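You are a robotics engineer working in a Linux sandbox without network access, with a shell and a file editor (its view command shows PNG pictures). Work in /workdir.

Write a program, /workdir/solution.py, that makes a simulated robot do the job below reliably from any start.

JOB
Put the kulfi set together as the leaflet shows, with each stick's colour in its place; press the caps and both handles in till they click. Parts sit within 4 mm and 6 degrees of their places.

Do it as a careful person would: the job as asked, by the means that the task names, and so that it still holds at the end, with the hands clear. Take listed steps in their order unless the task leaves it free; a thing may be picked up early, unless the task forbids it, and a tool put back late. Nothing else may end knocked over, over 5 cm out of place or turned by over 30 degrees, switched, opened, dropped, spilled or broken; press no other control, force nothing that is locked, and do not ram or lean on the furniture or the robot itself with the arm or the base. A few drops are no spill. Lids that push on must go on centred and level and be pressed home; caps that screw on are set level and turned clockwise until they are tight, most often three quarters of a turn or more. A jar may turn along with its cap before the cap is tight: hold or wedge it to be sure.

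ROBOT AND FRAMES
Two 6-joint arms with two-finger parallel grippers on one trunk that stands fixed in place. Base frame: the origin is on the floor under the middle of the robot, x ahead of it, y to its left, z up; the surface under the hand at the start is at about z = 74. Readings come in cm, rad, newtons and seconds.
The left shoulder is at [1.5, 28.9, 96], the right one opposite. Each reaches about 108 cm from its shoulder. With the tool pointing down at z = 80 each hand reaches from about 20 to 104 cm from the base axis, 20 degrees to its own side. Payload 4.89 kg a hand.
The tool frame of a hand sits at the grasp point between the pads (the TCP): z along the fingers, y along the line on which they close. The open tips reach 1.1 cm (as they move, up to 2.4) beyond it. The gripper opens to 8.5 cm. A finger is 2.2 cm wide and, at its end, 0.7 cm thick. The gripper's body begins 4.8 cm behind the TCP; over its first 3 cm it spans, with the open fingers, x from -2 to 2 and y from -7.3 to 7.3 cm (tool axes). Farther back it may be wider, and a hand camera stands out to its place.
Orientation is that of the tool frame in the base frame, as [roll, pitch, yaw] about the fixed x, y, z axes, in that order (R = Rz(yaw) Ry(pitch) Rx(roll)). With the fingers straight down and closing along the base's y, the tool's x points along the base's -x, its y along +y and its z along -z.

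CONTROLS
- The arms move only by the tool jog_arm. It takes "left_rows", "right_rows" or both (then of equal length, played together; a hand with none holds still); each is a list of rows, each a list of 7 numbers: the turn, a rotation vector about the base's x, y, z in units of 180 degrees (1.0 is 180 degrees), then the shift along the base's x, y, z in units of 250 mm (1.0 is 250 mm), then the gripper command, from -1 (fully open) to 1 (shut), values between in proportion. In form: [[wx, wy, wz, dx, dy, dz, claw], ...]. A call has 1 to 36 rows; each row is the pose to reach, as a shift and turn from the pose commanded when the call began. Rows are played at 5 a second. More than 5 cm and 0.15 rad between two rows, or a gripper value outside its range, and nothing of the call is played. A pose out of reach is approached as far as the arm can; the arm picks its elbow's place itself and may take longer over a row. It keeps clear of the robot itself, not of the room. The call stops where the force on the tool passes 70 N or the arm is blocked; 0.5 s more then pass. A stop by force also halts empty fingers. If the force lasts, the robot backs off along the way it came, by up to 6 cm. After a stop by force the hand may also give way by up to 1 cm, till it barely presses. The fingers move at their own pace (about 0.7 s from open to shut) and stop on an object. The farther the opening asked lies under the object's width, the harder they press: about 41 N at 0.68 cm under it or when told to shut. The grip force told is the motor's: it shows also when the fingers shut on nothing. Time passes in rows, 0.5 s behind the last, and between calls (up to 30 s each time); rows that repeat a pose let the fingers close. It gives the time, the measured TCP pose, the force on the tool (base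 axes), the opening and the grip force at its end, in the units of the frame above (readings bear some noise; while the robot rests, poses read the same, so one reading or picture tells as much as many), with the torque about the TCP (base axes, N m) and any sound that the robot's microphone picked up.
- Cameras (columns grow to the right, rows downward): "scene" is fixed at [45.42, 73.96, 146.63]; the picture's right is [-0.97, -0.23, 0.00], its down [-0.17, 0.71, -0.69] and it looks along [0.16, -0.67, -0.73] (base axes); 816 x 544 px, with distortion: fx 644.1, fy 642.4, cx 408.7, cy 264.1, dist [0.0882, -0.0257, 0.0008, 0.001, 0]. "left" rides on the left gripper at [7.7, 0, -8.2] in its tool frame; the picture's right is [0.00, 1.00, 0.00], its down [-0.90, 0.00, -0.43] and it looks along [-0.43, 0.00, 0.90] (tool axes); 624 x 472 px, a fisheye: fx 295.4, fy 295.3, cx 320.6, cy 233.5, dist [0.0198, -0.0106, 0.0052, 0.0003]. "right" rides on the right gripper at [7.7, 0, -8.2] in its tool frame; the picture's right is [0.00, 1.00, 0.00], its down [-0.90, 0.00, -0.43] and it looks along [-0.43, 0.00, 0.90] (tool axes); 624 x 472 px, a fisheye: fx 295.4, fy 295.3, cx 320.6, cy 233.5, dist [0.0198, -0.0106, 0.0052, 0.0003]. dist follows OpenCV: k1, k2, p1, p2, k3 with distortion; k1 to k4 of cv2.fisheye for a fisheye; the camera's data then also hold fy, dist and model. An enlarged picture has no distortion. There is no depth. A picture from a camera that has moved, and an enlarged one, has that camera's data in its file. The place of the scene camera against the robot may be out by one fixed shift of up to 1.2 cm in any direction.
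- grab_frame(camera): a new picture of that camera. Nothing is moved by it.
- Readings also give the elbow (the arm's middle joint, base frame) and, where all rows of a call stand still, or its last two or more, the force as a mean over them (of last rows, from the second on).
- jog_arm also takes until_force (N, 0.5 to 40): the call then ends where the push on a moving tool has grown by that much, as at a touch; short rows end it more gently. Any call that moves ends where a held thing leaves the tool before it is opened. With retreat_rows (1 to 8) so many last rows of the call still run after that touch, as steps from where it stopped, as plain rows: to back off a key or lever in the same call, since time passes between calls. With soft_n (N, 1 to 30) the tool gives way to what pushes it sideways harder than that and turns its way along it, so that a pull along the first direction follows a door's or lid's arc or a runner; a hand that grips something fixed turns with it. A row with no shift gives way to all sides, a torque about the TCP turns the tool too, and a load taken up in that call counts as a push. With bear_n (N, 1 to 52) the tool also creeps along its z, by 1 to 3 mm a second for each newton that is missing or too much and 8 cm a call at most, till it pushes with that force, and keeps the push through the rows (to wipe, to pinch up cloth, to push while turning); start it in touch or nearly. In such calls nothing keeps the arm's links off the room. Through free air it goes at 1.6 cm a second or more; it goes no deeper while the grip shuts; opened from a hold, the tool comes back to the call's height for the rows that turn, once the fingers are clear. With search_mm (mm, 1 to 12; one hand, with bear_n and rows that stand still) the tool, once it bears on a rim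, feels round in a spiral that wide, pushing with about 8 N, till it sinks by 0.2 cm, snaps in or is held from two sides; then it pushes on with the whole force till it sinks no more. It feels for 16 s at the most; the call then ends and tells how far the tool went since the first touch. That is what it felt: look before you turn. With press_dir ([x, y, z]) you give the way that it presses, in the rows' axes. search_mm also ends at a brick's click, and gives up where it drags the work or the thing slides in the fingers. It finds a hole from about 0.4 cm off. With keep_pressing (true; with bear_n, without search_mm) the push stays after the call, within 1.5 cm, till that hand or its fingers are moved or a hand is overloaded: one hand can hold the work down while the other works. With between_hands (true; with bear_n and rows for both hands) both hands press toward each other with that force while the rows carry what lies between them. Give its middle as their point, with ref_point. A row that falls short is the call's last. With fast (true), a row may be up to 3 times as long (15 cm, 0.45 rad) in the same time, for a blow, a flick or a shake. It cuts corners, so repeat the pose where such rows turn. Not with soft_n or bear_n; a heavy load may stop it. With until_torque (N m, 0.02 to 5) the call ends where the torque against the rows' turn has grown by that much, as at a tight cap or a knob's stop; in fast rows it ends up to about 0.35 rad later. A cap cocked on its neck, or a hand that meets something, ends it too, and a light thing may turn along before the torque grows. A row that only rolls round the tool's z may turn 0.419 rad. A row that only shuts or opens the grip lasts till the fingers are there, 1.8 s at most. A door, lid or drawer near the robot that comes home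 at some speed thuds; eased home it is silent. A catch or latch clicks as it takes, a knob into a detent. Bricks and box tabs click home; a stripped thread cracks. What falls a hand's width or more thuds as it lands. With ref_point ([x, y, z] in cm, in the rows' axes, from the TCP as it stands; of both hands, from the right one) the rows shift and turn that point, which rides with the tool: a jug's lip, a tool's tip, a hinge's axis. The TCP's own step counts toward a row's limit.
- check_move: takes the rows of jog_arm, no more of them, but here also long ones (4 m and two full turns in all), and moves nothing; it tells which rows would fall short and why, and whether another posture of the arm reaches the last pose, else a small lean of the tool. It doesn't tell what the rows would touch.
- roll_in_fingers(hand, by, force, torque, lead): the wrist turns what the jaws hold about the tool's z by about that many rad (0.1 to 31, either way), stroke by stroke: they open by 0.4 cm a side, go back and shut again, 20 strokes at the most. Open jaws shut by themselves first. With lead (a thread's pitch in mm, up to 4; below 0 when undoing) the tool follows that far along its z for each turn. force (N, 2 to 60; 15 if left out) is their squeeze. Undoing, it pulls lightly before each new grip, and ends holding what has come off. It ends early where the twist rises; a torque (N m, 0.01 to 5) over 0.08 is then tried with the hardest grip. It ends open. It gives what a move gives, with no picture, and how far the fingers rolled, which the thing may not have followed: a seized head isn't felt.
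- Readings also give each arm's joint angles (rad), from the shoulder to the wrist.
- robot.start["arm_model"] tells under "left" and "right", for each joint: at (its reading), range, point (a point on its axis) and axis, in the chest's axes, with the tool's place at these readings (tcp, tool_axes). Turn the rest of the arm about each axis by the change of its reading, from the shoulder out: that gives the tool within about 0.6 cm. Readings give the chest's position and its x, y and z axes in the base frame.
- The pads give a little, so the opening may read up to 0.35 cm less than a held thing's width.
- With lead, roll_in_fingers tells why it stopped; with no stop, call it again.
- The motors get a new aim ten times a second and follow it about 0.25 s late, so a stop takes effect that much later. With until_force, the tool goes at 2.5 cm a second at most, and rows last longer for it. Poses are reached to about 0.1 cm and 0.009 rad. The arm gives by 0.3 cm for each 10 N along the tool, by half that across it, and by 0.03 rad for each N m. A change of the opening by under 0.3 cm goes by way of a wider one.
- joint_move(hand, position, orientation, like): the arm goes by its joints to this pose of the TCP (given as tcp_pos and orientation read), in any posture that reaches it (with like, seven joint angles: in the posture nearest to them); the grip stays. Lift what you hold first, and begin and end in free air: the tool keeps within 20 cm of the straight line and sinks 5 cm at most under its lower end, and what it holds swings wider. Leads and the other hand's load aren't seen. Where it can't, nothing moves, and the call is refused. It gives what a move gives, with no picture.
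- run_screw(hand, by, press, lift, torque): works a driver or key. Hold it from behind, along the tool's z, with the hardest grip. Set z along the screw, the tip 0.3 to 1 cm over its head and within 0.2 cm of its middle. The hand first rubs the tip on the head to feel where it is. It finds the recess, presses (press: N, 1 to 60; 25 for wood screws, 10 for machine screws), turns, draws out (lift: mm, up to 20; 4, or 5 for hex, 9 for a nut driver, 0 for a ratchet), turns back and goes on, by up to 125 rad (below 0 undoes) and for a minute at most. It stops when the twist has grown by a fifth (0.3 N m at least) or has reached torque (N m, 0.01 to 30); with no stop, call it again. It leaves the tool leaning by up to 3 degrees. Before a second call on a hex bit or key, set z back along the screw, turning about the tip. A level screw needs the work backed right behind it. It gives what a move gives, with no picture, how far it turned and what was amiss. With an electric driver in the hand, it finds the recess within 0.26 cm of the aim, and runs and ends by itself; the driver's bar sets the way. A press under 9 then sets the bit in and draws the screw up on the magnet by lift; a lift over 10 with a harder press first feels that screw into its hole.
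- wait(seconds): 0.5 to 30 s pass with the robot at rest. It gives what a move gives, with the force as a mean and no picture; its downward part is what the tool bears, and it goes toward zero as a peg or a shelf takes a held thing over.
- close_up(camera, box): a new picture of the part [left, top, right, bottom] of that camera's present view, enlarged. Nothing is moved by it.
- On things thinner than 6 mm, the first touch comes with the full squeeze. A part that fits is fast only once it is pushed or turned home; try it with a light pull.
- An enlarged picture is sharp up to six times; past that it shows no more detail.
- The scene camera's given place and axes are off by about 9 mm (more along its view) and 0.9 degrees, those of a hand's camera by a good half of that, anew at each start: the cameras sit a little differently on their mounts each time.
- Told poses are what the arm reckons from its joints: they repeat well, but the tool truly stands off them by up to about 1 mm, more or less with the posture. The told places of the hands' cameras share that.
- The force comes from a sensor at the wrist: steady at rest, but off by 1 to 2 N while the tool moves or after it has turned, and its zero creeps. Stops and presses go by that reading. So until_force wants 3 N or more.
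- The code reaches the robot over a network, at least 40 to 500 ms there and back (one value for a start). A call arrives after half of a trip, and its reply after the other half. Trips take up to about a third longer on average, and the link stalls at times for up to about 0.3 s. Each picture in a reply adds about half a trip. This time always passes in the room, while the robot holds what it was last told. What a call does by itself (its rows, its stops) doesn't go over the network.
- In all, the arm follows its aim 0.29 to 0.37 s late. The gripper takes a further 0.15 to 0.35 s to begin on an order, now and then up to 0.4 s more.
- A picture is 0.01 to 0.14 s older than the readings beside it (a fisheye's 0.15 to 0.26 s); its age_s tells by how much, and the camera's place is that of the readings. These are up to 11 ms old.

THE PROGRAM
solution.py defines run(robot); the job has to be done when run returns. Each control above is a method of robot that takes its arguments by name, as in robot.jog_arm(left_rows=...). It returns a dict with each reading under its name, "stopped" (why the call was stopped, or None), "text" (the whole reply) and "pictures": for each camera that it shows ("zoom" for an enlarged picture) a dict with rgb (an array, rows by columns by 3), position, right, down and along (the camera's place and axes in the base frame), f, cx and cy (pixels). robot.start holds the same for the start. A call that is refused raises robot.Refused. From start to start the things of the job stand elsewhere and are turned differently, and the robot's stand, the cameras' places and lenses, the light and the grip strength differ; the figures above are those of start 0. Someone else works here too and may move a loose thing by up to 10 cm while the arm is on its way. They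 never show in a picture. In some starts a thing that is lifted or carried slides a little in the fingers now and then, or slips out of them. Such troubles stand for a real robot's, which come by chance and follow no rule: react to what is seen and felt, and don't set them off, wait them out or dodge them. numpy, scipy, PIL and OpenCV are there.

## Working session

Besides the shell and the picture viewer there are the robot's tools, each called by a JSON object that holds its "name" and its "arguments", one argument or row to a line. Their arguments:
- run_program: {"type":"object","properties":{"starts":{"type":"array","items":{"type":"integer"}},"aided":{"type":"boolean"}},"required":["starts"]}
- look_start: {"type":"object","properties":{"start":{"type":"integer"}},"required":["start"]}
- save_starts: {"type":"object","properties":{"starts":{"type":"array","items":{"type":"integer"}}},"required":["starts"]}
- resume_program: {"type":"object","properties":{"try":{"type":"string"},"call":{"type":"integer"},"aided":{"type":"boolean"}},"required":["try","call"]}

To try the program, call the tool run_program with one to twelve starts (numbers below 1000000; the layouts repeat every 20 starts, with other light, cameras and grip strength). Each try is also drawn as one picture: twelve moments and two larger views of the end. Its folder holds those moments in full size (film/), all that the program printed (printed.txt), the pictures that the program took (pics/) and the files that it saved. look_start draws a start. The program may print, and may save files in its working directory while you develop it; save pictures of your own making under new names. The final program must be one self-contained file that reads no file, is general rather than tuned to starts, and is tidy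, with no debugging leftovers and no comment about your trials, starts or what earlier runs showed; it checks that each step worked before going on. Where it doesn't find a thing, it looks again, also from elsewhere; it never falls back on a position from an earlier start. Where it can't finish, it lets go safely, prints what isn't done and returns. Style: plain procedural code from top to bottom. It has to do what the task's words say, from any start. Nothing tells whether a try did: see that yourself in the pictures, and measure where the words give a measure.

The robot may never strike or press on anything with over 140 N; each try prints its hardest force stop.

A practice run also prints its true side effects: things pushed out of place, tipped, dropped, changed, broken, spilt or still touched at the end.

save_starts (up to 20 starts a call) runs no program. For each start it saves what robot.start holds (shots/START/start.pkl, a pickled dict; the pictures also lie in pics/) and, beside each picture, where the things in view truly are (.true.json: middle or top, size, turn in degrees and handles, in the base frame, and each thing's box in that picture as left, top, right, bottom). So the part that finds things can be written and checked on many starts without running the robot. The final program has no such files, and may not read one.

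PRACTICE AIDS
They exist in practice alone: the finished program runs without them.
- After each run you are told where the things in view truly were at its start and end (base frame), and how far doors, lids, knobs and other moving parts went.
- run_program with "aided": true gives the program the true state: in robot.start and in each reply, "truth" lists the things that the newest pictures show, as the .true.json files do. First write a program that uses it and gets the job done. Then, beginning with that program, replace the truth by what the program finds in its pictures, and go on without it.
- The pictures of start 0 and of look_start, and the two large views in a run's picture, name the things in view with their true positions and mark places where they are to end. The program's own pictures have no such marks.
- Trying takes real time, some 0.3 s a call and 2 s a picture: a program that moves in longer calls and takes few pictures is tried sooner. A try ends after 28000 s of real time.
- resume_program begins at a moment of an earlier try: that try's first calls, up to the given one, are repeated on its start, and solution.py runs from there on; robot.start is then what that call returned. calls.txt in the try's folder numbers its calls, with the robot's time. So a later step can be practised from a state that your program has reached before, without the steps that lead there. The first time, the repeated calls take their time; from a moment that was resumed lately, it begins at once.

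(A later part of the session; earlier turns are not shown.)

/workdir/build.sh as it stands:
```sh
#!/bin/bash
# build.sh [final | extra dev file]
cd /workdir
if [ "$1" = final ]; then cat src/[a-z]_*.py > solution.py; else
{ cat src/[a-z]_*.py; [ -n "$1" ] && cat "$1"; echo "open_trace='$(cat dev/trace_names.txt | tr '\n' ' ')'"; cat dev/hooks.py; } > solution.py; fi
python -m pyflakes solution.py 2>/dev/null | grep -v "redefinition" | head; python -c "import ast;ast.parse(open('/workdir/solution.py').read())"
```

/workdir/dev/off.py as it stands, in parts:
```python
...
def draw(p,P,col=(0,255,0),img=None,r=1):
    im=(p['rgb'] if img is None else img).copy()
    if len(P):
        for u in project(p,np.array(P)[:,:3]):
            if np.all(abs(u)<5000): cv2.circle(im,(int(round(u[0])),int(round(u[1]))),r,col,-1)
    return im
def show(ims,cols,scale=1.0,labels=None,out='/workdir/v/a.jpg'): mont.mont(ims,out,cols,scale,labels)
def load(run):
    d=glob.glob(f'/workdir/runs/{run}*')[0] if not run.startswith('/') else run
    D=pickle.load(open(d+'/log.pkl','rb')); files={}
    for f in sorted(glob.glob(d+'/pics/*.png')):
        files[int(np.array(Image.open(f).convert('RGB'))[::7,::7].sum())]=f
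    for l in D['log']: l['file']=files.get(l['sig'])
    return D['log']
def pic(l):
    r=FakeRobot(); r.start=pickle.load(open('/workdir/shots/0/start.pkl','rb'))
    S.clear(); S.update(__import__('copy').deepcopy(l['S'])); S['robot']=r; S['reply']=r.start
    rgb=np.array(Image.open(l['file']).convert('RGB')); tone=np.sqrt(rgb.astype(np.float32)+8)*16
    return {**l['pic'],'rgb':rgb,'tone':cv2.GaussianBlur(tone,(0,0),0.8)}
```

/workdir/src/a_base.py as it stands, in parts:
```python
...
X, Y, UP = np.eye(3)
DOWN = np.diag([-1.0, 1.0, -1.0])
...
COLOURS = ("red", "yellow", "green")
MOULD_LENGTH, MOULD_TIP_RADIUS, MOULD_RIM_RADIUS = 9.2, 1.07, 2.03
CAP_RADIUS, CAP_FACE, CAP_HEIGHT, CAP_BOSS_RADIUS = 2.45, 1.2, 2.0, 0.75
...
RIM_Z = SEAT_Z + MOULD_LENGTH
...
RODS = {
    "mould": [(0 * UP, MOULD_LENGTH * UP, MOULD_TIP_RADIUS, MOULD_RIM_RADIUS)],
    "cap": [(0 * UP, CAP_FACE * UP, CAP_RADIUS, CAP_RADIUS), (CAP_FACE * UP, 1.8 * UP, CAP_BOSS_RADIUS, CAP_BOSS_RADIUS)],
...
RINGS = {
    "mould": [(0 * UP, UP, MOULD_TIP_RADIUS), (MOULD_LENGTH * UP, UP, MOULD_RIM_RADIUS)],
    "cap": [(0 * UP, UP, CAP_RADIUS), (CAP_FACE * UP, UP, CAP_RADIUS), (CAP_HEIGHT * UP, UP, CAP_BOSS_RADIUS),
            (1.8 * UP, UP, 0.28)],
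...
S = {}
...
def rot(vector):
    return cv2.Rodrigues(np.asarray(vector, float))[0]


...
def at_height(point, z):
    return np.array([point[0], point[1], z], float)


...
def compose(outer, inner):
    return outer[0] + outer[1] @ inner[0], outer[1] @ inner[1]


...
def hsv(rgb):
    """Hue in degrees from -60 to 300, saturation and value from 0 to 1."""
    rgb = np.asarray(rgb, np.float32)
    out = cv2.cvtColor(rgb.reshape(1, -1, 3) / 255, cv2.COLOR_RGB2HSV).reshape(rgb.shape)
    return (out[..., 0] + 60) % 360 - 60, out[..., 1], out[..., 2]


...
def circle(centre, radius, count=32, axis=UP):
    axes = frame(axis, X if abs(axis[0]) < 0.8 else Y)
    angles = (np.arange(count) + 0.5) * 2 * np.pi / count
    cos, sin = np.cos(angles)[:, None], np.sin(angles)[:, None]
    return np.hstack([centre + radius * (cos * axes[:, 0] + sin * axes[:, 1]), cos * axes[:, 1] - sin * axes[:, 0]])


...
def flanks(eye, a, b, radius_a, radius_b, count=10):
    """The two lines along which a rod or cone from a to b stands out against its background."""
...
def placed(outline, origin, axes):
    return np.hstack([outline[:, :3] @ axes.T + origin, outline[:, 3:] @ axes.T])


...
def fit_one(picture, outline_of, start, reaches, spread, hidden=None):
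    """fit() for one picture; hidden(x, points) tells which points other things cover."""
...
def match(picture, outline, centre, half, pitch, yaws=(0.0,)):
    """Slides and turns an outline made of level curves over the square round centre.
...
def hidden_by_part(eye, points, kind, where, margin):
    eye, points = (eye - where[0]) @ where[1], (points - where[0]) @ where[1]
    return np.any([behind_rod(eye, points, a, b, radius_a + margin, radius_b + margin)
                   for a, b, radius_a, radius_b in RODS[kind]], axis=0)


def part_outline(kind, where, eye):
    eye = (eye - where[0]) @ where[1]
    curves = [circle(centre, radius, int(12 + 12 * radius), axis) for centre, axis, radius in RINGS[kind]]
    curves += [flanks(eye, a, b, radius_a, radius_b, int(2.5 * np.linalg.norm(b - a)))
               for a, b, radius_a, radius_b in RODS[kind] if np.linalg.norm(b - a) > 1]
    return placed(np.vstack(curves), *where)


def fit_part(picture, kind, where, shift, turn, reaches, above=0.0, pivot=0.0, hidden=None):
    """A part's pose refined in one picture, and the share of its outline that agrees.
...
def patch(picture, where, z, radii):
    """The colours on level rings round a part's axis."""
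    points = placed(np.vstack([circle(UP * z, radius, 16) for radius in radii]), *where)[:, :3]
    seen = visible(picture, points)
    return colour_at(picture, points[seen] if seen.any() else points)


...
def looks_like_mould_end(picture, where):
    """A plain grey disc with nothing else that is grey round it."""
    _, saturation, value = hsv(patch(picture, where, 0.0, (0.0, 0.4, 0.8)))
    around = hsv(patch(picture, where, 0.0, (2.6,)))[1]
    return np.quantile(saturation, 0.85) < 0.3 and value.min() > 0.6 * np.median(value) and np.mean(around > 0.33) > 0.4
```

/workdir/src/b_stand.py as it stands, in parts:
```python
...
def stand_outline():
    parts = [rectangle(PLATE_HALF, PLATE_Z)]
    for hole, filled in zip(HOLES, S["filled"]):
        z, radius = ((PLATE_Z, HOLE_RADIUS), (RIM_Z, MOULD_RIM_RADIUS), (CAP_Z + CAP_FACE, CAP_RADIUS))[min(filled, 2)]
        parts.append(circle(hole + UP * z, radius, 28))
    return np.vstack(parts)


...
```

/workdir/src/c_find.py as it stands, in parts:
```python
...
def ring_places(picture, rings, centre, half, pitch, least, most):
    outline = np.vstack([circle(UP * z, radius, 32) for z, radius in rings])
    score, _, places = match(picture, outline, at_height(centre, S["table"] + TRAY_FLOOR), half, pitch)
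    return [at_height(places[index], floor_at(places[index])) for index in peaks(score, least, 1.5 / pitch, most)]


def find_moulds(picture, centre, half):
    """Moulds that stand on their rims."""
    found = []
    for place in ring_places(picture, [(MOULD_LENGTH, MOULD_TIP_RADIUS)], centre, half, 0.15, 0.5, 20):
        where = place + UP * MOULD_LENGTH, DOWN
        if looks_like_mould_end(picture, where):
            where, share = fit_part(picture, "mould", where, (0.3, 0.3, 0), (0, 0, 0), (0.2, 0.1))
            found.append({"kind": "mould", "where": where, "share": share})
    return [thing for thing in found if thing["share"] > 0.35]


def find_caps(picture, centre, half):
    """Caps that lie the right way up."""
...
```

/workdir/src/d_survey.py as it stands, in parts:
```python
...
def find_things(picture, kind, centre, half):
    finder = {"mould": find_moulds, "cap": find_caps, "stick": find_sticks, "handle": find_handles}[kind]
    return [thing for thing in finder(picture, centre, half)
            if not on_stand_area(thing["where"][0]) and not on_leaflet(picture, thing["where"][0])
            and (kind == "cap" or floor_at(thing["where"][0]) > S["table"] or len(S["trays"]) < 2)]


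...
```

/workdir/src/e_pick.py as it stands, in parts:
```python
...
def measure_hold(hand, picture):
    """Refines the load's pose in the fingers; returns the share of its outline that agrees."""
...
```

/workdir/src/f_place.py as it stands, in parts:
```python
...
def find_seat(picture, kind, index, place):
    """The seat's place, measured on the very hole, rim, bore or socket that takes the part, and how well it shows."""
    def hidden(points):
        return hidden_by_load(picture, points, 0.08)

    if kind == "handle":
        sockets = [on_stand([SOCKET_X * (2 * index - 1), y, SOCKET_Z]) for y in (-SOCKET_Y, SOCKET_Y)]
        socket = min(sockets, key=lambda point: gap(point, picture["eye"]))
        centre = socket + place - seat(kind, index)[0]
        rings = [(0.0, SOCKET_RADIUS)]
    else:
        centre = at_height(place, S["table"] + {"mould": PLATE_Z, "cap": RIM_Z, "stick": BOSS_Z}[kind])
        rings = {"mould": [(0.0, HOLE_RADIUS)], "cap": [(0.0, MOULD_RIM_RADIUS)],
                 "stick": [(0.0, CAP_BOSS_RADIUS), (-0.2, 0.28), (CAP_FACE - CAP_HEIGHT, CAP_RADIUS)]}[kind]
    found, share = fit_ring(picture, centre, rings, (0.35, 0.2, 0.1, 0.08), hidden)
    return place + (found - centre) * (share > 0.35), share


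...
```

```bash
cd /workdir && cut -c1-250 runs/008_start0/trace.txt | head -42; grep -h survey runs/008_start[14]/trace.txt | cut -c1-420 | head -8
```

```text
[16 #8] fit_mount ((<pic 1> <pic 2> <pic 3> <pic 4>) left [58.99, 2.15, -1.55]) -> ([0.741, -0.414, 0.444, -0.002, -0.002, -0.001] [58.96, 2.8, -1.54] 0.04 (0.96 0.93 0.76 0.90)) 
[37 #17] fit_mount ((<pic 5> <pic 6> <pic 7> <pic 8>) right [58.96, 2.8, -1.54]) -> ([-0.065, -0.715, -0.56, -0.003, -0.007, 0.006] [58.93, 2.78, -1.54] -0.21 (0.92 0.93 0.78 0.97)) 
[41 #19] find_plan (<pic 9>) -> ((red yellow green green red yellow) ([88.96, -4.49, 79.74] z[-0.858, 0.008, 0.514])) 
[41 #20] find_plan (<pic 10>) -> ((red yellow green green red yellow) ([88.92, -4.49, 79.8] z[-0.856, 0.028, 0.516])) 
[45 #22] find_tray (<pic 11> [60.17, -31.1, 112.2] 22) -> [59.37, -27.1, 0.0] 
[57 #30] survey (right 0) -> None [('c ', 64.5, -16.7), ('sg', 48.1, -26.6), ('sr', 54.4, -21.3), ('h ', 51.4, -37.7), ('h ', 51.4, -32.1), ('sr', 48.1, -21.1), ('sy', 48.0, -15.5), ('sg', 54.5, -15.5), ('c ', 48.1, -48.8), ('c ', 81.8, -35.3), ('c '
[63 #32] find_tray (<pic 16> [61.09, 31.66, 111.52] 22) -> [61.89, 34.46, 0.06] 
[68 #36] survey (left 0) -> None [('c ', 64.5, -16.7), ('sg', 48.1, -26.6), ('sr', 54.4, -21.3), ('h ', 51.4, -37.7), ('h ', 51.4, -32.1), ('sr', 48.1, -21.1), ('sy', 48.0, -15.5), ('sg', 54.5, -15.5), ('c ', 48.1, -48.8), ('c ', 81.8, -35.3), ('c ',
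[72 #38] look_again (left {mould ([52.17, 24.76, 83.54] z[0.0, 0.0, -1.0]) 0.89}) -> {mould ([52.35, 24.88, 83.54] z[0.0, 0.0, -1.0]) 0.42} 
[80 #41] take (left mould ([52.35, 24.88, 83.54] z[0.0, 0.0, -1.0]) 2.95) -> True {mould ([0.045, 0.0, -1.157] z[-0.005, -0.001, 1.0]) 2.95}
[82 #42] pick_up (left {mould ([52.17, 24.76, 83.54] z[0.0, 0.0, -1.0]) 0.89}) -> True 
[96 #47] take (right mould ([55.9, 4.24, 102.14] z[0.574, -0.818, -0.034]) 4.06) -> True {mould ([0.02, -0.0, 8.82] z[-0.0, -0.006, -1.0]) 4.00}
[99 #49] hand_over () -> True 
[104 #50] choose_yaw (right 0) -> 0.74 
[110 #52] track_stand (right <pic 21>) -> True [58.93, 2.81, -1.55]
[110 #53] measure_hold (right <pic 22>) -> 0.73 {mould ([0.32, 0.06, 8.8] z[0.001, -0.012, -1.0]) 4.00}
[110 #53] find_seat (<pic 22> mould 0 [62.56, 9.3, 74.74]) -> ([62.55, 9.3, 74.74] 0.94) 
[122 #57] JOG right [62.8, 9.6, 83.62] F [-0.2, 0.0, 0.6] o 4.0 []
[122 #57] insert (right [62.55, 9.3, 74.74] 0.74 False) -> (0.08 False) 
[125 #59] put_in (right 0) -> True 
[125 #60] check_seated (right mould 0) -> (0.69 [0.066, 0.135, -0.089] [0.01, 0.001, 1.0]) 
[125 #60] fit_next (mould 0) -> True 
[129 #62] look_again (left {mould ([61.71, 34.33, 83.54] z[0.0, 0.0, -1.0]) 0.95}) -> {mould ([61.81, 34.49, 83.54] z[0.0, 0.0, -1.0]) 0.47} 
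[137 #65] take (left mould ([61.81, 34.49, 83.54] z[0.0, 0.0, -1.0]) 2.95) -> True {mould ([0.004, -0.0, -1.117] z[0.002, 0.006, 1.0]) 2.88}
[139 #66] pick_up (left {mould ([61.71, 34.33, 83.54] z[0.0, 0.0, -1.0]) 0.95}) -> True 
[153 #71] take (right mould ([55.98, 4.26, 101.99] z[0.564, -0.825, -0.028]) 4.06) -> True {mould ([0.06, -0.0, 8.79] z[-0.002, 0.001, -1.0]) 3.92}
[157 #73] hand_over () -> True 
[161 #74] choose_yaw (right 1) -> 0.87 
[168 #76] track_stand (right <pic 26>) -> True [58.95, 2.8, -1.54]
[168 #77] measure_hold (right <pic 27>) -> 0.61 {mould ([0.38, 0.0, 8.78] z[-0.012, 0.003, -1.0]) 3.92}
[168 #77] find_seat (<pic 27> mould 1 [62.74, 2.9, 74.74]) -> ([62.73, 2.9, 74.74] 0.94) 
[180 #81] JOG right [62.97, 3.15, 83.54] F [0.1, 0.5, 0.5] o 3.92 []
[180 #81] insert (right [62.73, 2.9, 74.74] 0.87 False) -> (0.02 False) 
[183 #83] put_in (right 1) -> True 
[183 #84] check_seated (right mould 1) -> (0.62 [0.022, 0.051, -0.09] [0.002, 0.005, 1.0]) 
[183 #84] fit_next (mould 1) -> True 
[187 #86] look_again (left {mould ([62.22, 25.31, 83.54] z[0.0, 0.0, -1.0]) 0.96}) -> {mould ([62.3, 25.37, 83.54] z[0.0, 0.0, -1.0]) 0.44} 
[195 #89] take (left mould ([62.3, 25.37, 83.54] z[0.0, 0.0, -1.0]) 2.95) -> True {mould ([0.024, 0.0, -1.197] z[0.0, 0.001, 1.0]) 2.92}
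[197 #90] pick_up (left {mould ([62.22, 25.31, 83.54] z[0.0, 0.0, -1.0]) 0.96}) -> True 
[211 #95] take (right mould ([55.89, 4.28, 102.02] z[0.573, -0.819, -0.025]) 4.06) -> True {mould ([0.01, -0.0, 8.68] z[-0.003, 0.001, -1.0]) 3.92}
[214 #97] hand_over () -> True 
[219 #98] choose_yaw (right 2) -> 0.89 
[56 #30] survey (right 0) -> None [('c ', 74.5, -48.0), ('sy', 64.6, -26.6), ('sr', 58.2, -21.0), ('sy', 58.2, -15.4), ('h ', 61.6, -32.2), ('sg', 58.3, -26.6), ('c ', 92.4, -34.0), ('c ', 80.3, -15.5), ('c ', 89.8, -23.9), ('c ', 71.4, -33.0), ('sg', 64.7, -15.5), ('sr', 64.6, -21.2), ('c ', 60.6, 8.6)]
[73 #40] survey (right 1) -> None [('c ', 92.4, -33.9), ('c ', 71.4, -32.9), ('c ', 74.5, -48.0), ('c ', 80.2, -15.5), ('sy', 64.6, -26.6), ('sr', 58.2, -21.1), ('h ', 61.5, -32.2), ('sg', 58.3, -26.7), ('c ', 89.8, -23.9), ('sg', 64.7, -15.4), ('sr', 64.5, -21.2), ('h ', 61.5, -37.7), ('c ', 60.7, 8.6), ('sy', 58.1, -15.5)]
[84 #46] survey (left 0) -> None [('c ', 92.4, -33.9), ('c ', 71.4, -32.9), ('c ', 74.5, -48.0), ('c ', 80.2, -15.5), ('sy', 64.6, -26.6), ('sr', 58.2, -21.1), ('h ', 61.5, -32.2), ('sg', 58.3, -26.7), ('c ', 89.8, -23.9), ('sg', 64.7, -15.4), ('sr', 64.5, -21.2), ('h ', 61.5, -37.7), ('c ', 60.7, 8.6), ('sy', 58.1, -15.5), ('m ', 71.7, 35.0), ('m ', 72.4, 44.0), ('m ', 62.4, 44.7), ('m ', 61.7, 35.7), ('m ', 71.0, 2
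[380 #187] survey (left 1) -> None [('c ', 92.4, -33.9), ('c ', 71.4, -32.9), ('c ', 74.5, -48.0), ('c ', 80.2, -15.5), ('sy', 64.6, -26.6), ('sr', 58.2, -21.1), ('h ', 61.5, -32.2), ('sg', 58.3, -26.7), ('c ', 89.8, -23.9), ('sg', 64.7, -15.4), ('sr', 64.5, -21.2), ('h ', 61.5, -37.7), ('c ', 60.7, 8.6), ('sy', 58.1, -15.5), ('m ', 61.6, 36.0), ('m ', 61.0, 26.7)]
[451 #221] survey (left 1) -> None [('c ', 92.4, -33.9), ('c ', 71.4, -32.9), ('c ', 74.5, -48.0), ('c ', 80.2, -15.5), ('sy', 64.6, -26.6), ('sr', 58.2, -21.1), ('h ', 61.5, -32.2), ('sg', 58.3, -26.7), ('c ', 89.8, -23.9), ('sg', 64.7, -15.4), ('sr', 64.5, -21.2), ('h ', 61.5, -37.7), ('c ', 60.7, 8.6), ('sy', 58.1, -15.5), ('m ', 61.0, 26.7)]
[463 #230] survey (left 2) -> None [('c ', 92.4, -33.9), ('c ', 71.4, -32.9), ('c ', 74.5, -48.0), ('c ', 80.2, -15.5), ('sy', 64.6, -26.6), ('sr', 58.2, -21.1), ('h ', 61.5, -32.2), ('sg', 58.3, -26.7), ('c ', 89.8, -23.9), ('sg', 64.7, -15.4), ('sr', 64.5, -21.2), ('h ', 61.5, -37.7), ('c ', 60.7, 8.6), ('sy', 58.1, -15.5), ('m ', 60.9, 26.7)]
[475 #239] survey (left 3) -> None [('c ', 92.4, -33.9), ('c ', 71.4, -32.9), ('c ', 74.5, -48.0), ('c ', 80.2, -15.5), ('sy', 64.6, -26.6), ('sr', 58.2, -21.1), ('h ', 61.5, -32.2), ('sg', 58.3, -26.7), ('c ', 89.8, -23.9), ('sg', 64.7, -15.4), ('sr', 64.5, -21.2), ('h ', 61.5, -37.7), ('c ', 60.7, 8.6), ('sy', 58.1, -15.5), ('m ', 61.0, 26.7)]
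[487 #248] survey (left 4) -> None [('c ', 92.4, -33.9), ('c ', 71.4, -32.9), ('c ', 74.5, -48.0), ('c ', 80.2, -15.5), ('sy', 64.6, -26.6), ('sr', 58.2, -21.1), ('h ', 61.5, -32.2), ('sg', 58.3, -26.7), ('c ', 89.8, -23.9), ('sg', 64.7, -15.4), ('sr', 64.5, -21.2), ('h ', 61.5, -37.7), ('c ', 60.7, 8.6), ('sy', 58.1, -15.5), ('m ', 60.9, 26.7)]
```

```bash
cd /workdir/dev && cat > t4.py <<'EOF'
from off import *
ims=[]
for run,c in (('008_start0',(51.8,33.9)),('008_start1',(61,26.9)),('008_start4',(47,37.9))):
    L=load(run); ks=[k for k,l in enumerate(L) if 'survey' in l['who'] and l['pic']['hand']=='left']
    for k in (ks[0],ks[1],ks[-1]):
        p=pic(L[k]); w=(np.array([*c,S['table']+9.6]),DOWN)
        pl=ring_places(p,[(MOULD_LENGTH,MOULD_TIP_RADIUS)],w[0],2,0.15,0.1,1)
        outline=circle(UP*MOULD_LENGTH,MOULD_TIP_RADIUS,32); sc=match(p,outline,at_height(w[0],S['table']+.4),2,0.15)[0].max()
        if pl: w=(pl[0]+UP*9.2,DOWN)
        _,sa,v=hsv(patch(p,w,0.0,(0,0.4,0.8))); ar=hsv(patch(p,w,0.0,(2.6,)))[1]
        print(run,k,'score %.2f sat %.2f vmin/med %.2f around %.2f'%(sc,np.quantile(sa,.85),v.min()/np.median(v),np.mean(ar>.33)),'share %.2f'%fit_part(p,'mould',w,(.3,.3,0),(0,0,0),(.2,.1))[1])
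        ims.append(p['rgb'])
show(ims,3,0.8)
EOF
python t4.py
```

```text
008_start0 16 score 0.99 sat 0.02 vmin/med 0.99 around 1.00 share 0.74
008_start0 17 score 0.99 sat 0.02 vmin/med 0.92 around 1.00 share 0.69
008_start0 63 score 0.99 sat 0.02 vmin/med 1.00 around 1.00 share 0.71
008_start1 21 score 0.00 sat 0.75 vmin/med 0.98 around 1.00 share 1.00
008_start1 22 score 0.98 sat 0.03 vmin/med 0.99 around 1.00 share 0.69
008_start1 80 score 0.99 sat 0.07 vmin/med 0.98 around 1.00 share 0.71
008_start4 16 score 0.99 sat 0.01 vmin/med 0.99 around 1.00 share 0.57
008_start4 17 score 0.98 sat 0.02 vmin/med 0.99 around 1.00 share 0.71
008_start4 100 score 0.98 sat 0.02 vmin/med 0.99 around 1.00 share 0.71
```

View /workdir/v/a.jpg

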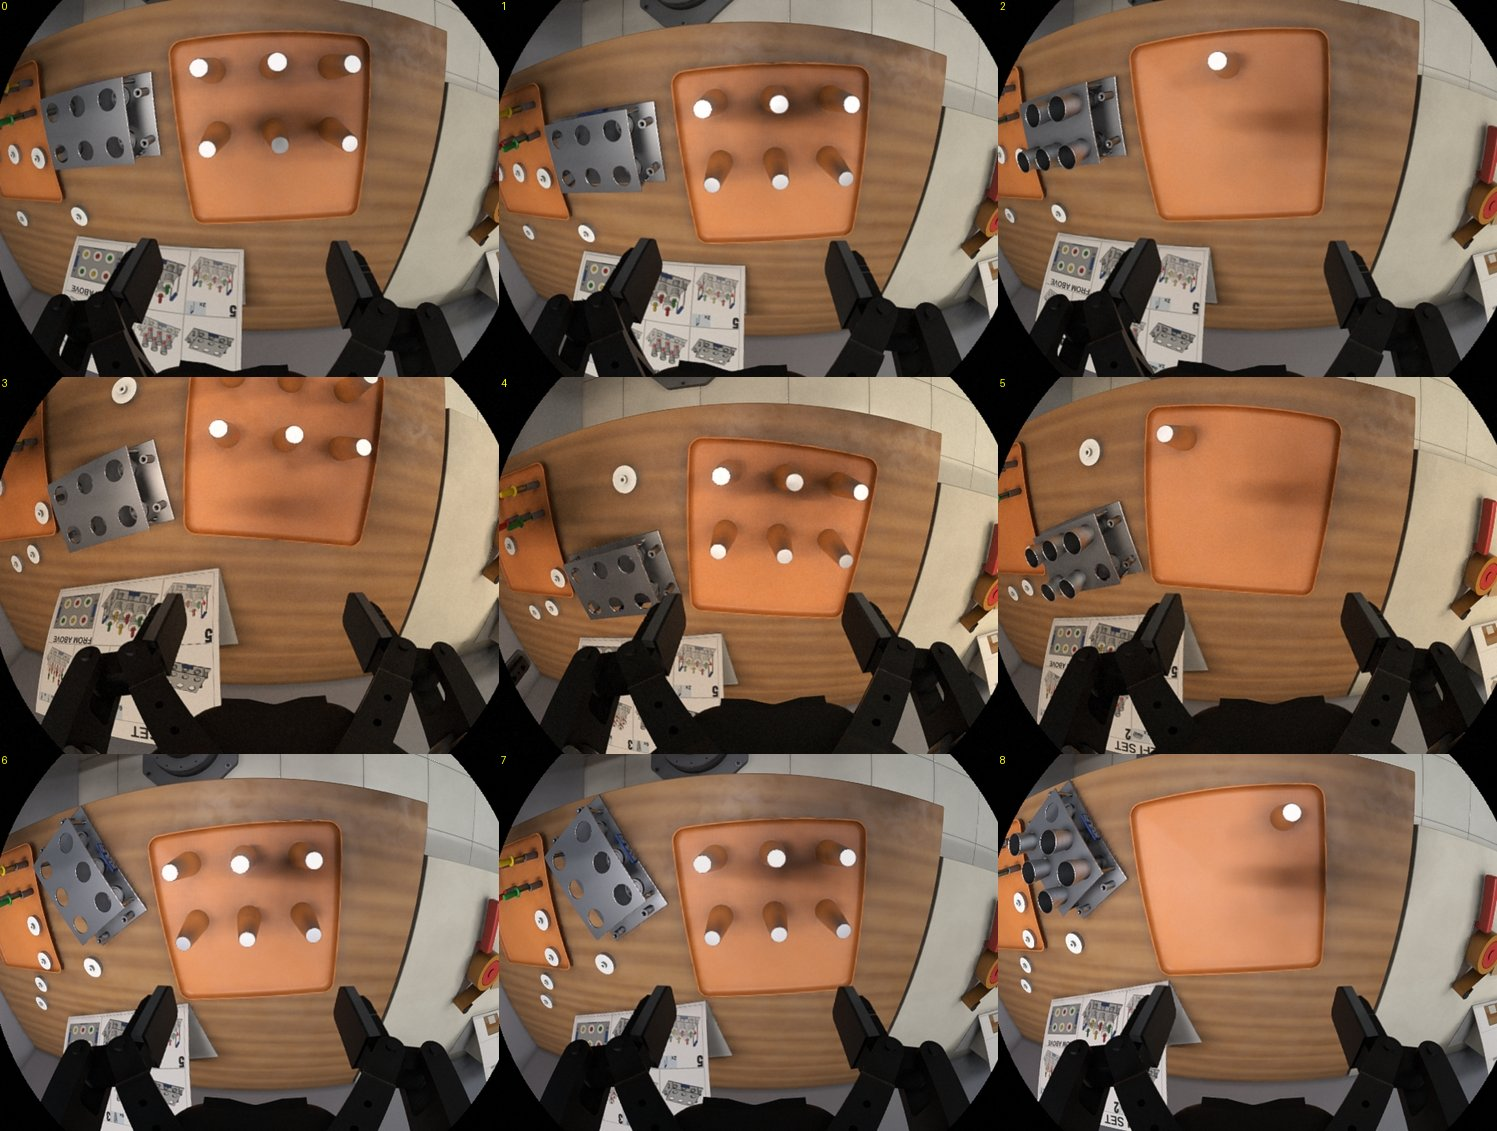

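```bash
cd /workdir/dev && grep -h "look_again" ../runs/008_start*/trace.txt | cut -c1-170 | awk '{print $1,$2,$6,$7,$(NF-7),$(NF-6),$NF}' | tr '\n' ';' ; cat > t4.py <<'EOF'
from off import *
ims=[]
for run,c in (('008_start0',(51.8,33.9)),('008_start1',(61,26.9)),('008_start4',(47,37.9))):
    L=load(run); ks=[k for k,l in enumerate(L) if 'look_again' in l['who']]
    for k in (ks[-2],ks[-1]):
        p=pic(L[k]); w=(np.array([*c,S['table']+9.6]),DOWN)
        pl=ring_places(p,[(MOULD_LENGTH,MOULD_TIP_RADIUS)],w[0],2,0.15,0.1,1)
        outline=circle(UP*MOULD_LENGTH,MOULD_TIP_RADIUS,32); sc=match(p,outline,at_height(w[0],S['table']+.4),2,0.15)[0].max()
        if pl: w=(pl[0]+UP*9.2,DOWN)
        _,sa,v=hsv(patch(p,w,0.0,(0,0.4,0.8))); ar=hsv(patch(p,w,0.0,(2.6,)))[1]
        f,sh=fit_part(p,'mould',w,(.3,.3,0),(0,0,0),(.2,.1))
        print(run,k,'score %.2f sat %.2f vmin/med %.2f around %.2f'%(sc,np.quantile(sa,.85),v.min()/np.median(v),np.mean(ar>.33)),'share %.2f'%sh)
        o=part_outline('mould',f,p['eye'])[:,:3]; o=o[~hidden_by_part(p['eye'],o,'mould',f,-0.015)]
        ims.append(draw(p,o))
show(ims,3,0.75)
EOF
python t4.py
```

```text
[72 #38] ([52.17, 24.76, {mould ([52.35, 0.42};[129 #62] ([61.71, 34.33, {mould ([61.81, 0.47};[187 #86] ([62.22, 25.31, {mould ([62.3, 0.44};[244 #110] ([61.19, 43.39, {mould ([61.25, 0.42};[302 #135] ([51.59, 33.8, 33.8, 83.54] None;[305 #137] ([51.14, 42.87, {mould ([51.26, 0.47};[373 #169] ([51.61, 33.77, 33.77, 83.54] None;[384 #178] ([51.68, 33.87, 33.87, 83.54] None;[396 #187] ([51.63, 33.81, 33.81, 83.54] None;[87 #48] ([71.7, 34.96, {mould ([71.85, 0.39};[141 #73] ([72.39, 44.02, {mould ([72.56, 0.63};[197 #97] ([62.37, 44.72, {mould ([62.69, 0.41};[253 #122] ([61.66, 35.67, 35.67, 83.53] None;[257 #124] ([71.01, 25.86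, {mould ([71.11, 0.50};[313 #149] ([60.98, 26.63, {mould ([61.83, 0.59};[316 #151] ([61.83, 35.82, {mould ([61.91, 0.42};[383 #189] ([61.65, 36.02, {mould ([61.81, 0.42};[439 #214] ([61.02, 26.69, 26.69, 83.53] None;[455 #224] ([61.03, 26.72, 26.72, 83.53] None;[466 #233] ([60.92, 26.67, 26.67, 83.53] None;[479 #242] ([61.02, 26.71, 26.71, 83.53] None;[63 #39] ([48.55, 19.89, {mould ([48.5, 0.49};[115 #63] ([57.74, 29.78, {mould ([57.89, 0.52};[165 #88] ([56.96, 38.81, 38.81, 83.58] None;[167 #91] ([47.7, 28.91, 28.91, 83.58] None;[173 #93] ([58.5, 20.78, {mould ([58.51, 0.48};[185 #100] ([46.9, 37.76, {mould ([48.02, 0.45};[187 #103] ([48.02, 28.87, {mould ([47.06, 0.51};[190 #106] ([47.06, 38.02, {mould ([48.04, 0.55};[192 #109] ([48.04, 28.84, {mould ([47.11, 0.51};[205 #119] ([47.83, 28.91, 28.91, 83.58] None;[208 #121] ([58.65, 20.78, {mould ([58.62, 0.48};[257 #146] ([46.98, 37.76, 37.76, 83.58] None;[259 #149] ([56.96, 38.85, 38.85, 83.58] None;[281 #164] ([56.93, 38.86, {mould ([57.25, 0.45};[329 #189] ([47.65, 28.77, 28.77, 83.58] None;[331 #192] ([46.84, 37.82, 37.82, 83.58] None;[354 #207] ([47.67, 28.74, {mould ([47.9, 0.50};[403 #232] ([46.84, 37.81, 37.81, 83.58] None;[425 #248] ([46.81, 38.02, 38.02, 83.58] None;[434 #257] ([47.01, 37.84, 37.84, 83.58] None;008_start0 59 score 0.71 sat 0.03 vmin/med 0.42 around 1.00 share 0.39
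008_start0 60 score 0.69 sat 0.03 vmin/med 0.46 around 1.00 share 0.42
008_start1 76 score 0.71 sat 0.14 vmin/med 0.43 around 1.00 share 0.37
008_start1 77 score 0.83 sat 0.14 vmin/med 0.55 around 1.00 share 0.55
008_start4 96 score 0.73 sat 0.07 vmin/med 0.47 around 1.00 share 0.46
008_start4 97 score 0.69 sat 0.07 vmin/med 0.51 around 1.00 share 0.54
```

View /workdir/v/a.jpg

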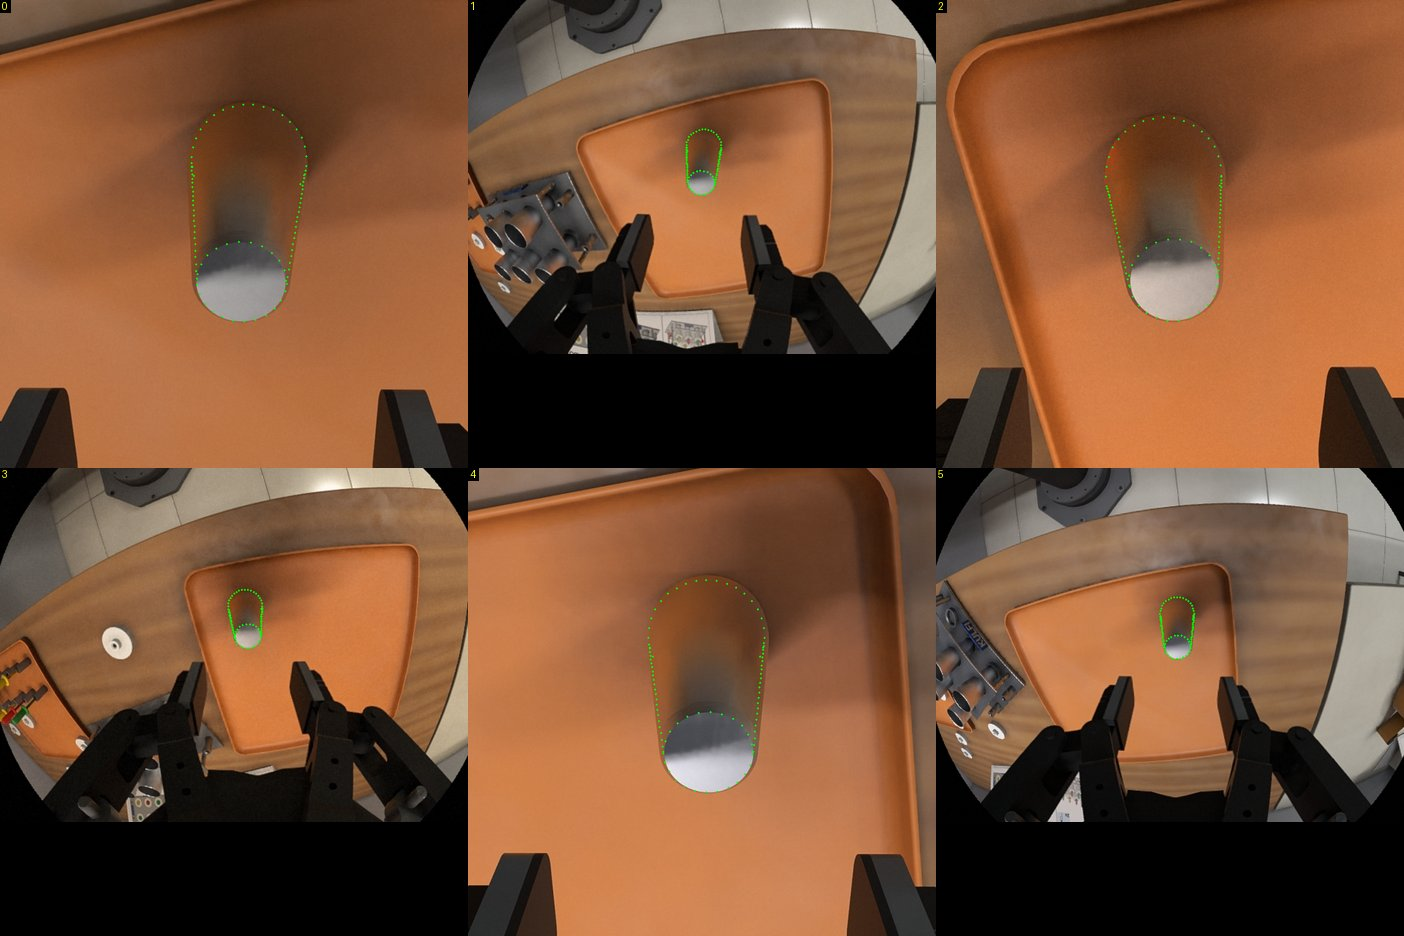

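```bash
cd /workdir/dev && cat > t5.py <<'EOF'
from off import *
ims=[]
for run in ('008_start0','008_start1','008_start4'):
    L=load(run); ks=[k for k,l in enumerate(L) if 'view_load' in l['who']]
    for k in ks[:4]:
        p=pic(L[k]); measure_hold('right',p); w=compose(p['tool'],S['load']['right']['hold'])
        def ol(x):
            ww=compose(w,(x[:3]+UP*9-rot([*x[3:5],0])@UP*9,rot([*x[3:5],0]))); eye=(p['eye']-ww[0])@ww[1]
            return placed(np.vstack([circle(UP*9.2,2.03,40),flanks(eye,UP*0.6,UP*9.0,x[5]+(x[6]-x[5])*0.6/9.2,x[6]-(x[6]-x[5])*0.2/9.2,30)]),*ww)
        x,sh=fit_one(p,ol,[0,0,0,0,0,1.15,2.03],(0.3,0.2,0.1,0.05),[.1,.1,.1,.02,.02,.2,.1])
        print(run,k,S['load']['right']['hold'][0],x,round(sh,2))
        if k==ks[1]:
            o=part_outline('mould',w,p['eye'])[:,:3]; o=o[~hidden_by_part(p['eye'],o,'mould',w,-0.015)]
            ims.append(draw(p,o))
    ks=[k for k,l in enumerate(L) if 'hand_over' in l['who']]
    ims.append(pic(L[ks[1]])['rgb'])
show(ims[0::2]+ims[1::2],3,0.8)
EOF
python t5.py
```

```text
008_start0 22 [0.317 0.062 8.803] [ 0.03   0.049 -0.028 -0.006 -0.003  1.064  2.125] 0.93
008_start0 27 [0.375 0.004 8.779] [ 0.011  0.005 -0.011 -0.002 -0.005  1.102  2.14 ] 0.92
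008_start0 32 [0.277 0.061 8.722] [ 0.009  0.015 -0.012 -0.002 -0.005  1.11   2.138] 0.93
008_start0 37 [0.204 0.093 8.723] [-0.001  0.023 -0.005 -0.003 -0.005  1.111  2.15 ] 0.96
008_start1 27 [-0.016 -0.205  8.83 ] [ 0.028 -0.065 -0.024 -0.003  0.004  1.127  2.147] 0.9
008_start1 33 [ 0.14  -0.289  8.698] [ 0.033 -0.077 -0.024  0.006  0.002  1.09   2.139] 0.91
008_start1 38 [ 0.241 -0.292  8.774] [ 0.022 -0.042 -0.025  0.006 -0.004  1.07   2.136] 0.92
008_start1 45 [-0.109 -0.244  8.851] [ 0.029 -0.09  -0.013  0.002  0.007  1.112  2.144] 0.93
008_start4 23 [-0.008 -0.03   8.549] [ 0.009  0.076  0.037 -0.01  -0.013  1.093  2.148] 0.95
008_start4 28 [ 0.033 -0.46   8.508] [ 0.012  0.028 -0.008 -0.006 -0.003  1.036  2.145] 0.93
008_start4 51 [ 0.051 -0.107  8.735] [ 0.027  0.031 -0.014 -0.006  0.002  1.017  2.141] 0.92
008_start4 66 [ 0.045 -0.255  8.594] [ 0.028  0.033 -0.024 -0.005 -0.004  1.059  2.135] 0.92
```

View /workdir/v/a.jpg

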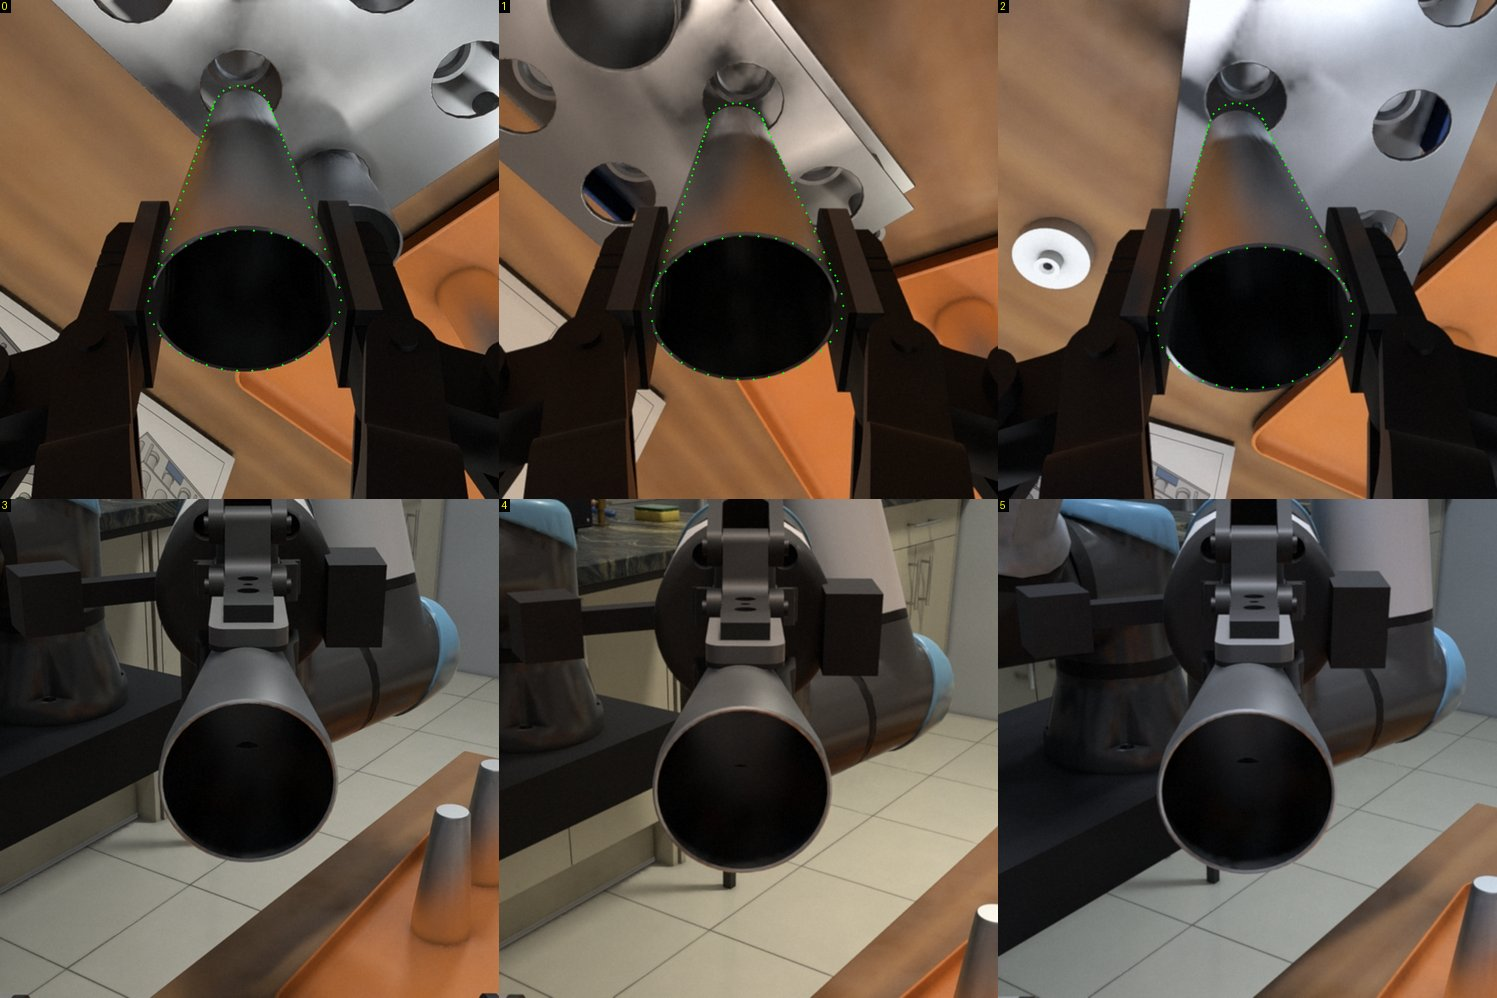

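```bash
cd /workdir/dev && cat > t5.py <<'EOF'
from off import *
ims=[]
ST=[0.4,1.5,3,6,9.0]
for run in ('008_start0','008_start1','008_start4'):
    L=load(run); ks=[k for k,l in enumerate(L) if 'view_load' in l['who']]
    for k in ks[:3]:
        p=pic(L[k]); measure_hold('right',p); w=compose(p['tool'],S['load']['right']['hold'])
        def ol(x):
            ww=compose(w,(x[:3]+UP*9-rot([*x[3:5],0])@UP*9,rot([*x[3:5],0]))); eye=(p['eye']-ww[0])@ww[1]
            return placed(np.vstack([circle(UP*9.2,1.95,40)]+[flanks(eye,UP*ST[i],UP*ST[i+1],x[5+i],x[6+i],12) for i in range(4)]),*ww)
        x,sh=fit_one(p,ol,[0,0,0.3,0,0,1.15,1.25,1.4,1.72,2.03],(0.2,0.1,0.05,0.04),[.2,.1,.3,.02,.002,.2,.2,.2,.2,.2])
        print(run,k,S['load']['right']['hold'][0],x,round(sh,2))
L=load('008_start4'); ks=[k for k,l in enumerate(L) if 'hand_over' in l['who']]
p=pic(L[ks[1]]); ims.append(p['rgb'][330:500,490:624].repeat(4,0).repeat(4,1)[:624])
ks=[k for k,l in enumerate(L) if 'view_load' in l['who']]; p=pic(L[ks[1]]); ims.append(cv2.resize(p['rgb'][60:240,210:390],(624,624),interpolation=cv2.INTER_CUBIC))
show(ims,2,0.8)
EOF
python t5.py
```

```text
008_start0 22 [0.317 0.062 8.803] [-0.041  0.054  0.094 -0.007 -0.     1.088  1.216  1.389  1.75   2.077] 0.8
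008_start0 27 [0.375 0.004 8.779] [-0.106  0.008  0.145 -0.002 -0.     1.105  1.234  1.402  1.758  2.097] 0.83
008_start0 32 [0.277 0.061 8.722] [-0.079  0.018  0.125 -0.003  0.     1.128  1.248  1.417  1.766  2.099] 0.83
008_start1 27 [-0.016 -0.205  8.83 ] [ 0.013  0.009  0.167 -0.005  0.     1.163  1.273  1.426  1.763  2.01 ] 0.53
008_start1 33 [ 0.14  -0.289  8.698] [-0.105 -0.084  0.144  0.007 -0.     1.112  1.234  1.398  1.752  2.075] 0.86
008_start1 38 [ 0.241 -0.292  8.774] [-0.061 -0.041  0.111  0.005 -0.     1.085  1.218  1.388  1.755  2.08 ] 0.85
008_start4 23 [-0.008 -0.03   8.549] [-0.089  0.059  0.197 -0.008 -0.     1.075  1.212  1.384  1.758  2.047] 0.84
008_start4 28 [ 0.033 -0.46   8.508] [-0.098  0.018  0.21  -0.006 -0.     1.059  1.199  1.372  1.748  1.977] 0.82
008_start4 51 [ 0.051 -0.107  8.735] [-0.077  0.024  0.199 -0.005 -0.     1.06   1.195  1.369  1.743  2.1  ] 0.85
```

View /workdir/v/a.jpg

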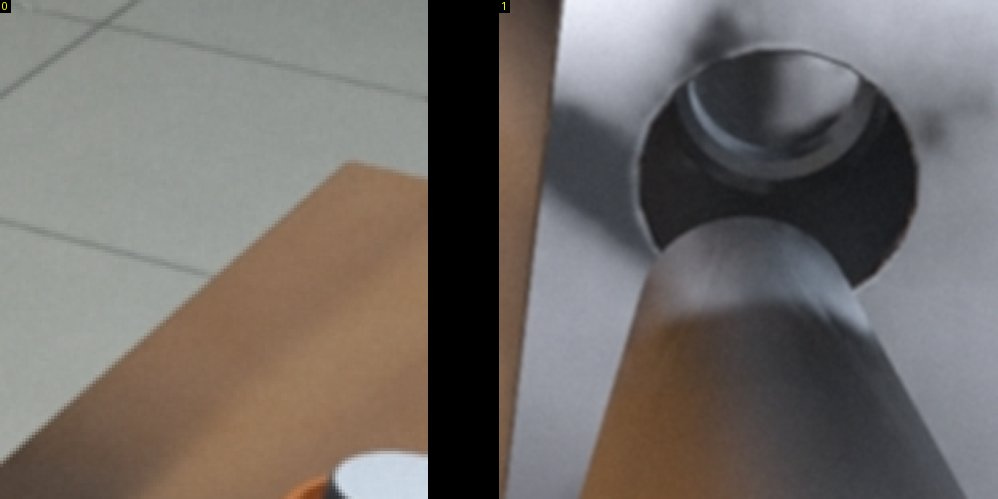

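```bash
cd /workdir && python - <<'EOF'
p='src/a_base.py'; s=open(p).read()
s=s.replace("MOULD_LENGTH, MOULD_TIP_RADIUS, MOULD_RIM_RADIUS = 9.2, 1.07, 2.03","MOULD_LENGTH, MOULD_TIP_RADIUS, MOULD_MOUTH_RADIUS, MOULD_RIM_RADIUS = 9.2, 1.05, 1.95, 2.05")
s=s.replace('''    "mould": [(0 * UP, MOULD_LENGTH * UP, MOULD_TIP_RADIUS, MOULD_RIM_RADIUS)],''','''    "mould": [(0 * UP, 8.5 * UP, MOULD_TIP_RADIUS, MOULD_RIM_RADIUS),
              (8.5 * UP, MOULD_LENGTH * UP, MOULD_RIM_RADIUS, MOULD_RIM_RADIUS)],''')
s=s.replace("(MOULD_LENGTH * UP, UP, MOULD_RIM_RADIUS)],\n    \"cap\"","(MOULD_LENGTH * UP, UP, MOULD_MOUTH_RADIUS)],\n    \"cap\"")
s=s.replace('''    """A plain grey disc with nothing else that is grey round it."""
    _, saturation, value = hsv(patch(picture, where, 0.0, (0.0, 0.4, 0.8)))
    around = hsv(patch(picture, where, 0.0, (2.6,)))[1]
    return np.quantile(saturation, 0.85) < 0.3 and value.min() > 0.6 * np.median(value) and np.mean(around > 0.33) > 0.4''',
'''    """A grey disc with nothing else that is grey round it."""
    inside, around = (hsv(patch(picture, where, 0.0, radii))[1] for radii in ((0.0, 0.4, 0.8), (1.7, 2.6)))
    return np.quantile(inside, 0.85) < 0.33 and np.mean(around > 0.33) > 0.45''')
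open(p,'w').write(s)
p='src/b_stand.py'; s=open(p).read()
s=s.replace("(RIM_Z, MOULD_RIM_RADIUS)","(RIM_Z, MOULD_MOUTH_RADIUS)"); open(p,'w').write(s)
p='src/f_place.py'; s=open(p).read()
s=s.replace('"cap": [(0.0, MOULD_RIM_RADIUS)]','"cap": [(0.0, MOULD_MOUTH_RADIUS)]'); open(p,'w').write(s)
p='src/c_find.py'; s=open(p).read()
s=s.replace('''    return [thing for thing in found if thing["share"] > 0.35]


def find_caps''','''    return [thing for thing in found if thing["share"] > 0.2]


def find_caps'''); open(p,'w').write(s)
EOF
cd dev; cat > t4.py <<'EOF'
from off import *
for run in ('008_start0','008_start1','008_start4'):
    L=load(run); out=[]
    for k,l in enumerate(L):
        if l['pic']['hand']=='left' and ('look_again' in l['who'] or 'survey' in l['who']) and k<60:
            p=pic(l); f=find_things(p,'mould',p['tool'][0],20)
            out.append('%s%d:%s'%(l['who'][1][0],k,'/'.join('%.0f'%(10*t['share']) for t in f)))
    print(run,' '.join(out))
EOF
python t4.py; cd ..; ./build.sh
```

```text
008_start0 v16:8/9/8/9/9/8/2 v17:8/9/9/8/10/9 v18:7/9/9/9/7/10/2 l19:5 l24:6 l29:5 l34:6 l39:6 l40:8/8 l41:6 v46:3 v47:8 v48:9 l49:6 l50:6 v51:9 v52:8 v53:7 l54:6 l55:7 v56:7/2 v57:3 v58: l59:6
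008_start1 v21:7/9/7/2/2 v22:9/9/6/6/9/10 v23:8/6/7/9/9/9 l24:7 l29:6 l30:8/7/7/8/7 l35:7 l40:7 l41:9/7 l42:6 l47:7 l48:7/7 l49:6 v53:8/9/3 v54:9/7 v55:8/10 l56:7
008_start4 v16:6/6/9/9/9/9 v17:9/9/9/9/10/9 v18:7/9/8/10/9/8 l19:6 l20:7/7/7/8/7/3 l25:6 l30: l31: l32: l33: l34:6 l35:6 l36:8/9/7 l37:6 l38:7/7 l39:6 l40:8/9/7 l41:6 l42:6/8 v43:8/8/10/10 v44:9/8/10/10 v45:9/10/7/7 l46:5 l47:7/8 l48:6 l53: l54: l55: l56: v57: v58: v59:
```

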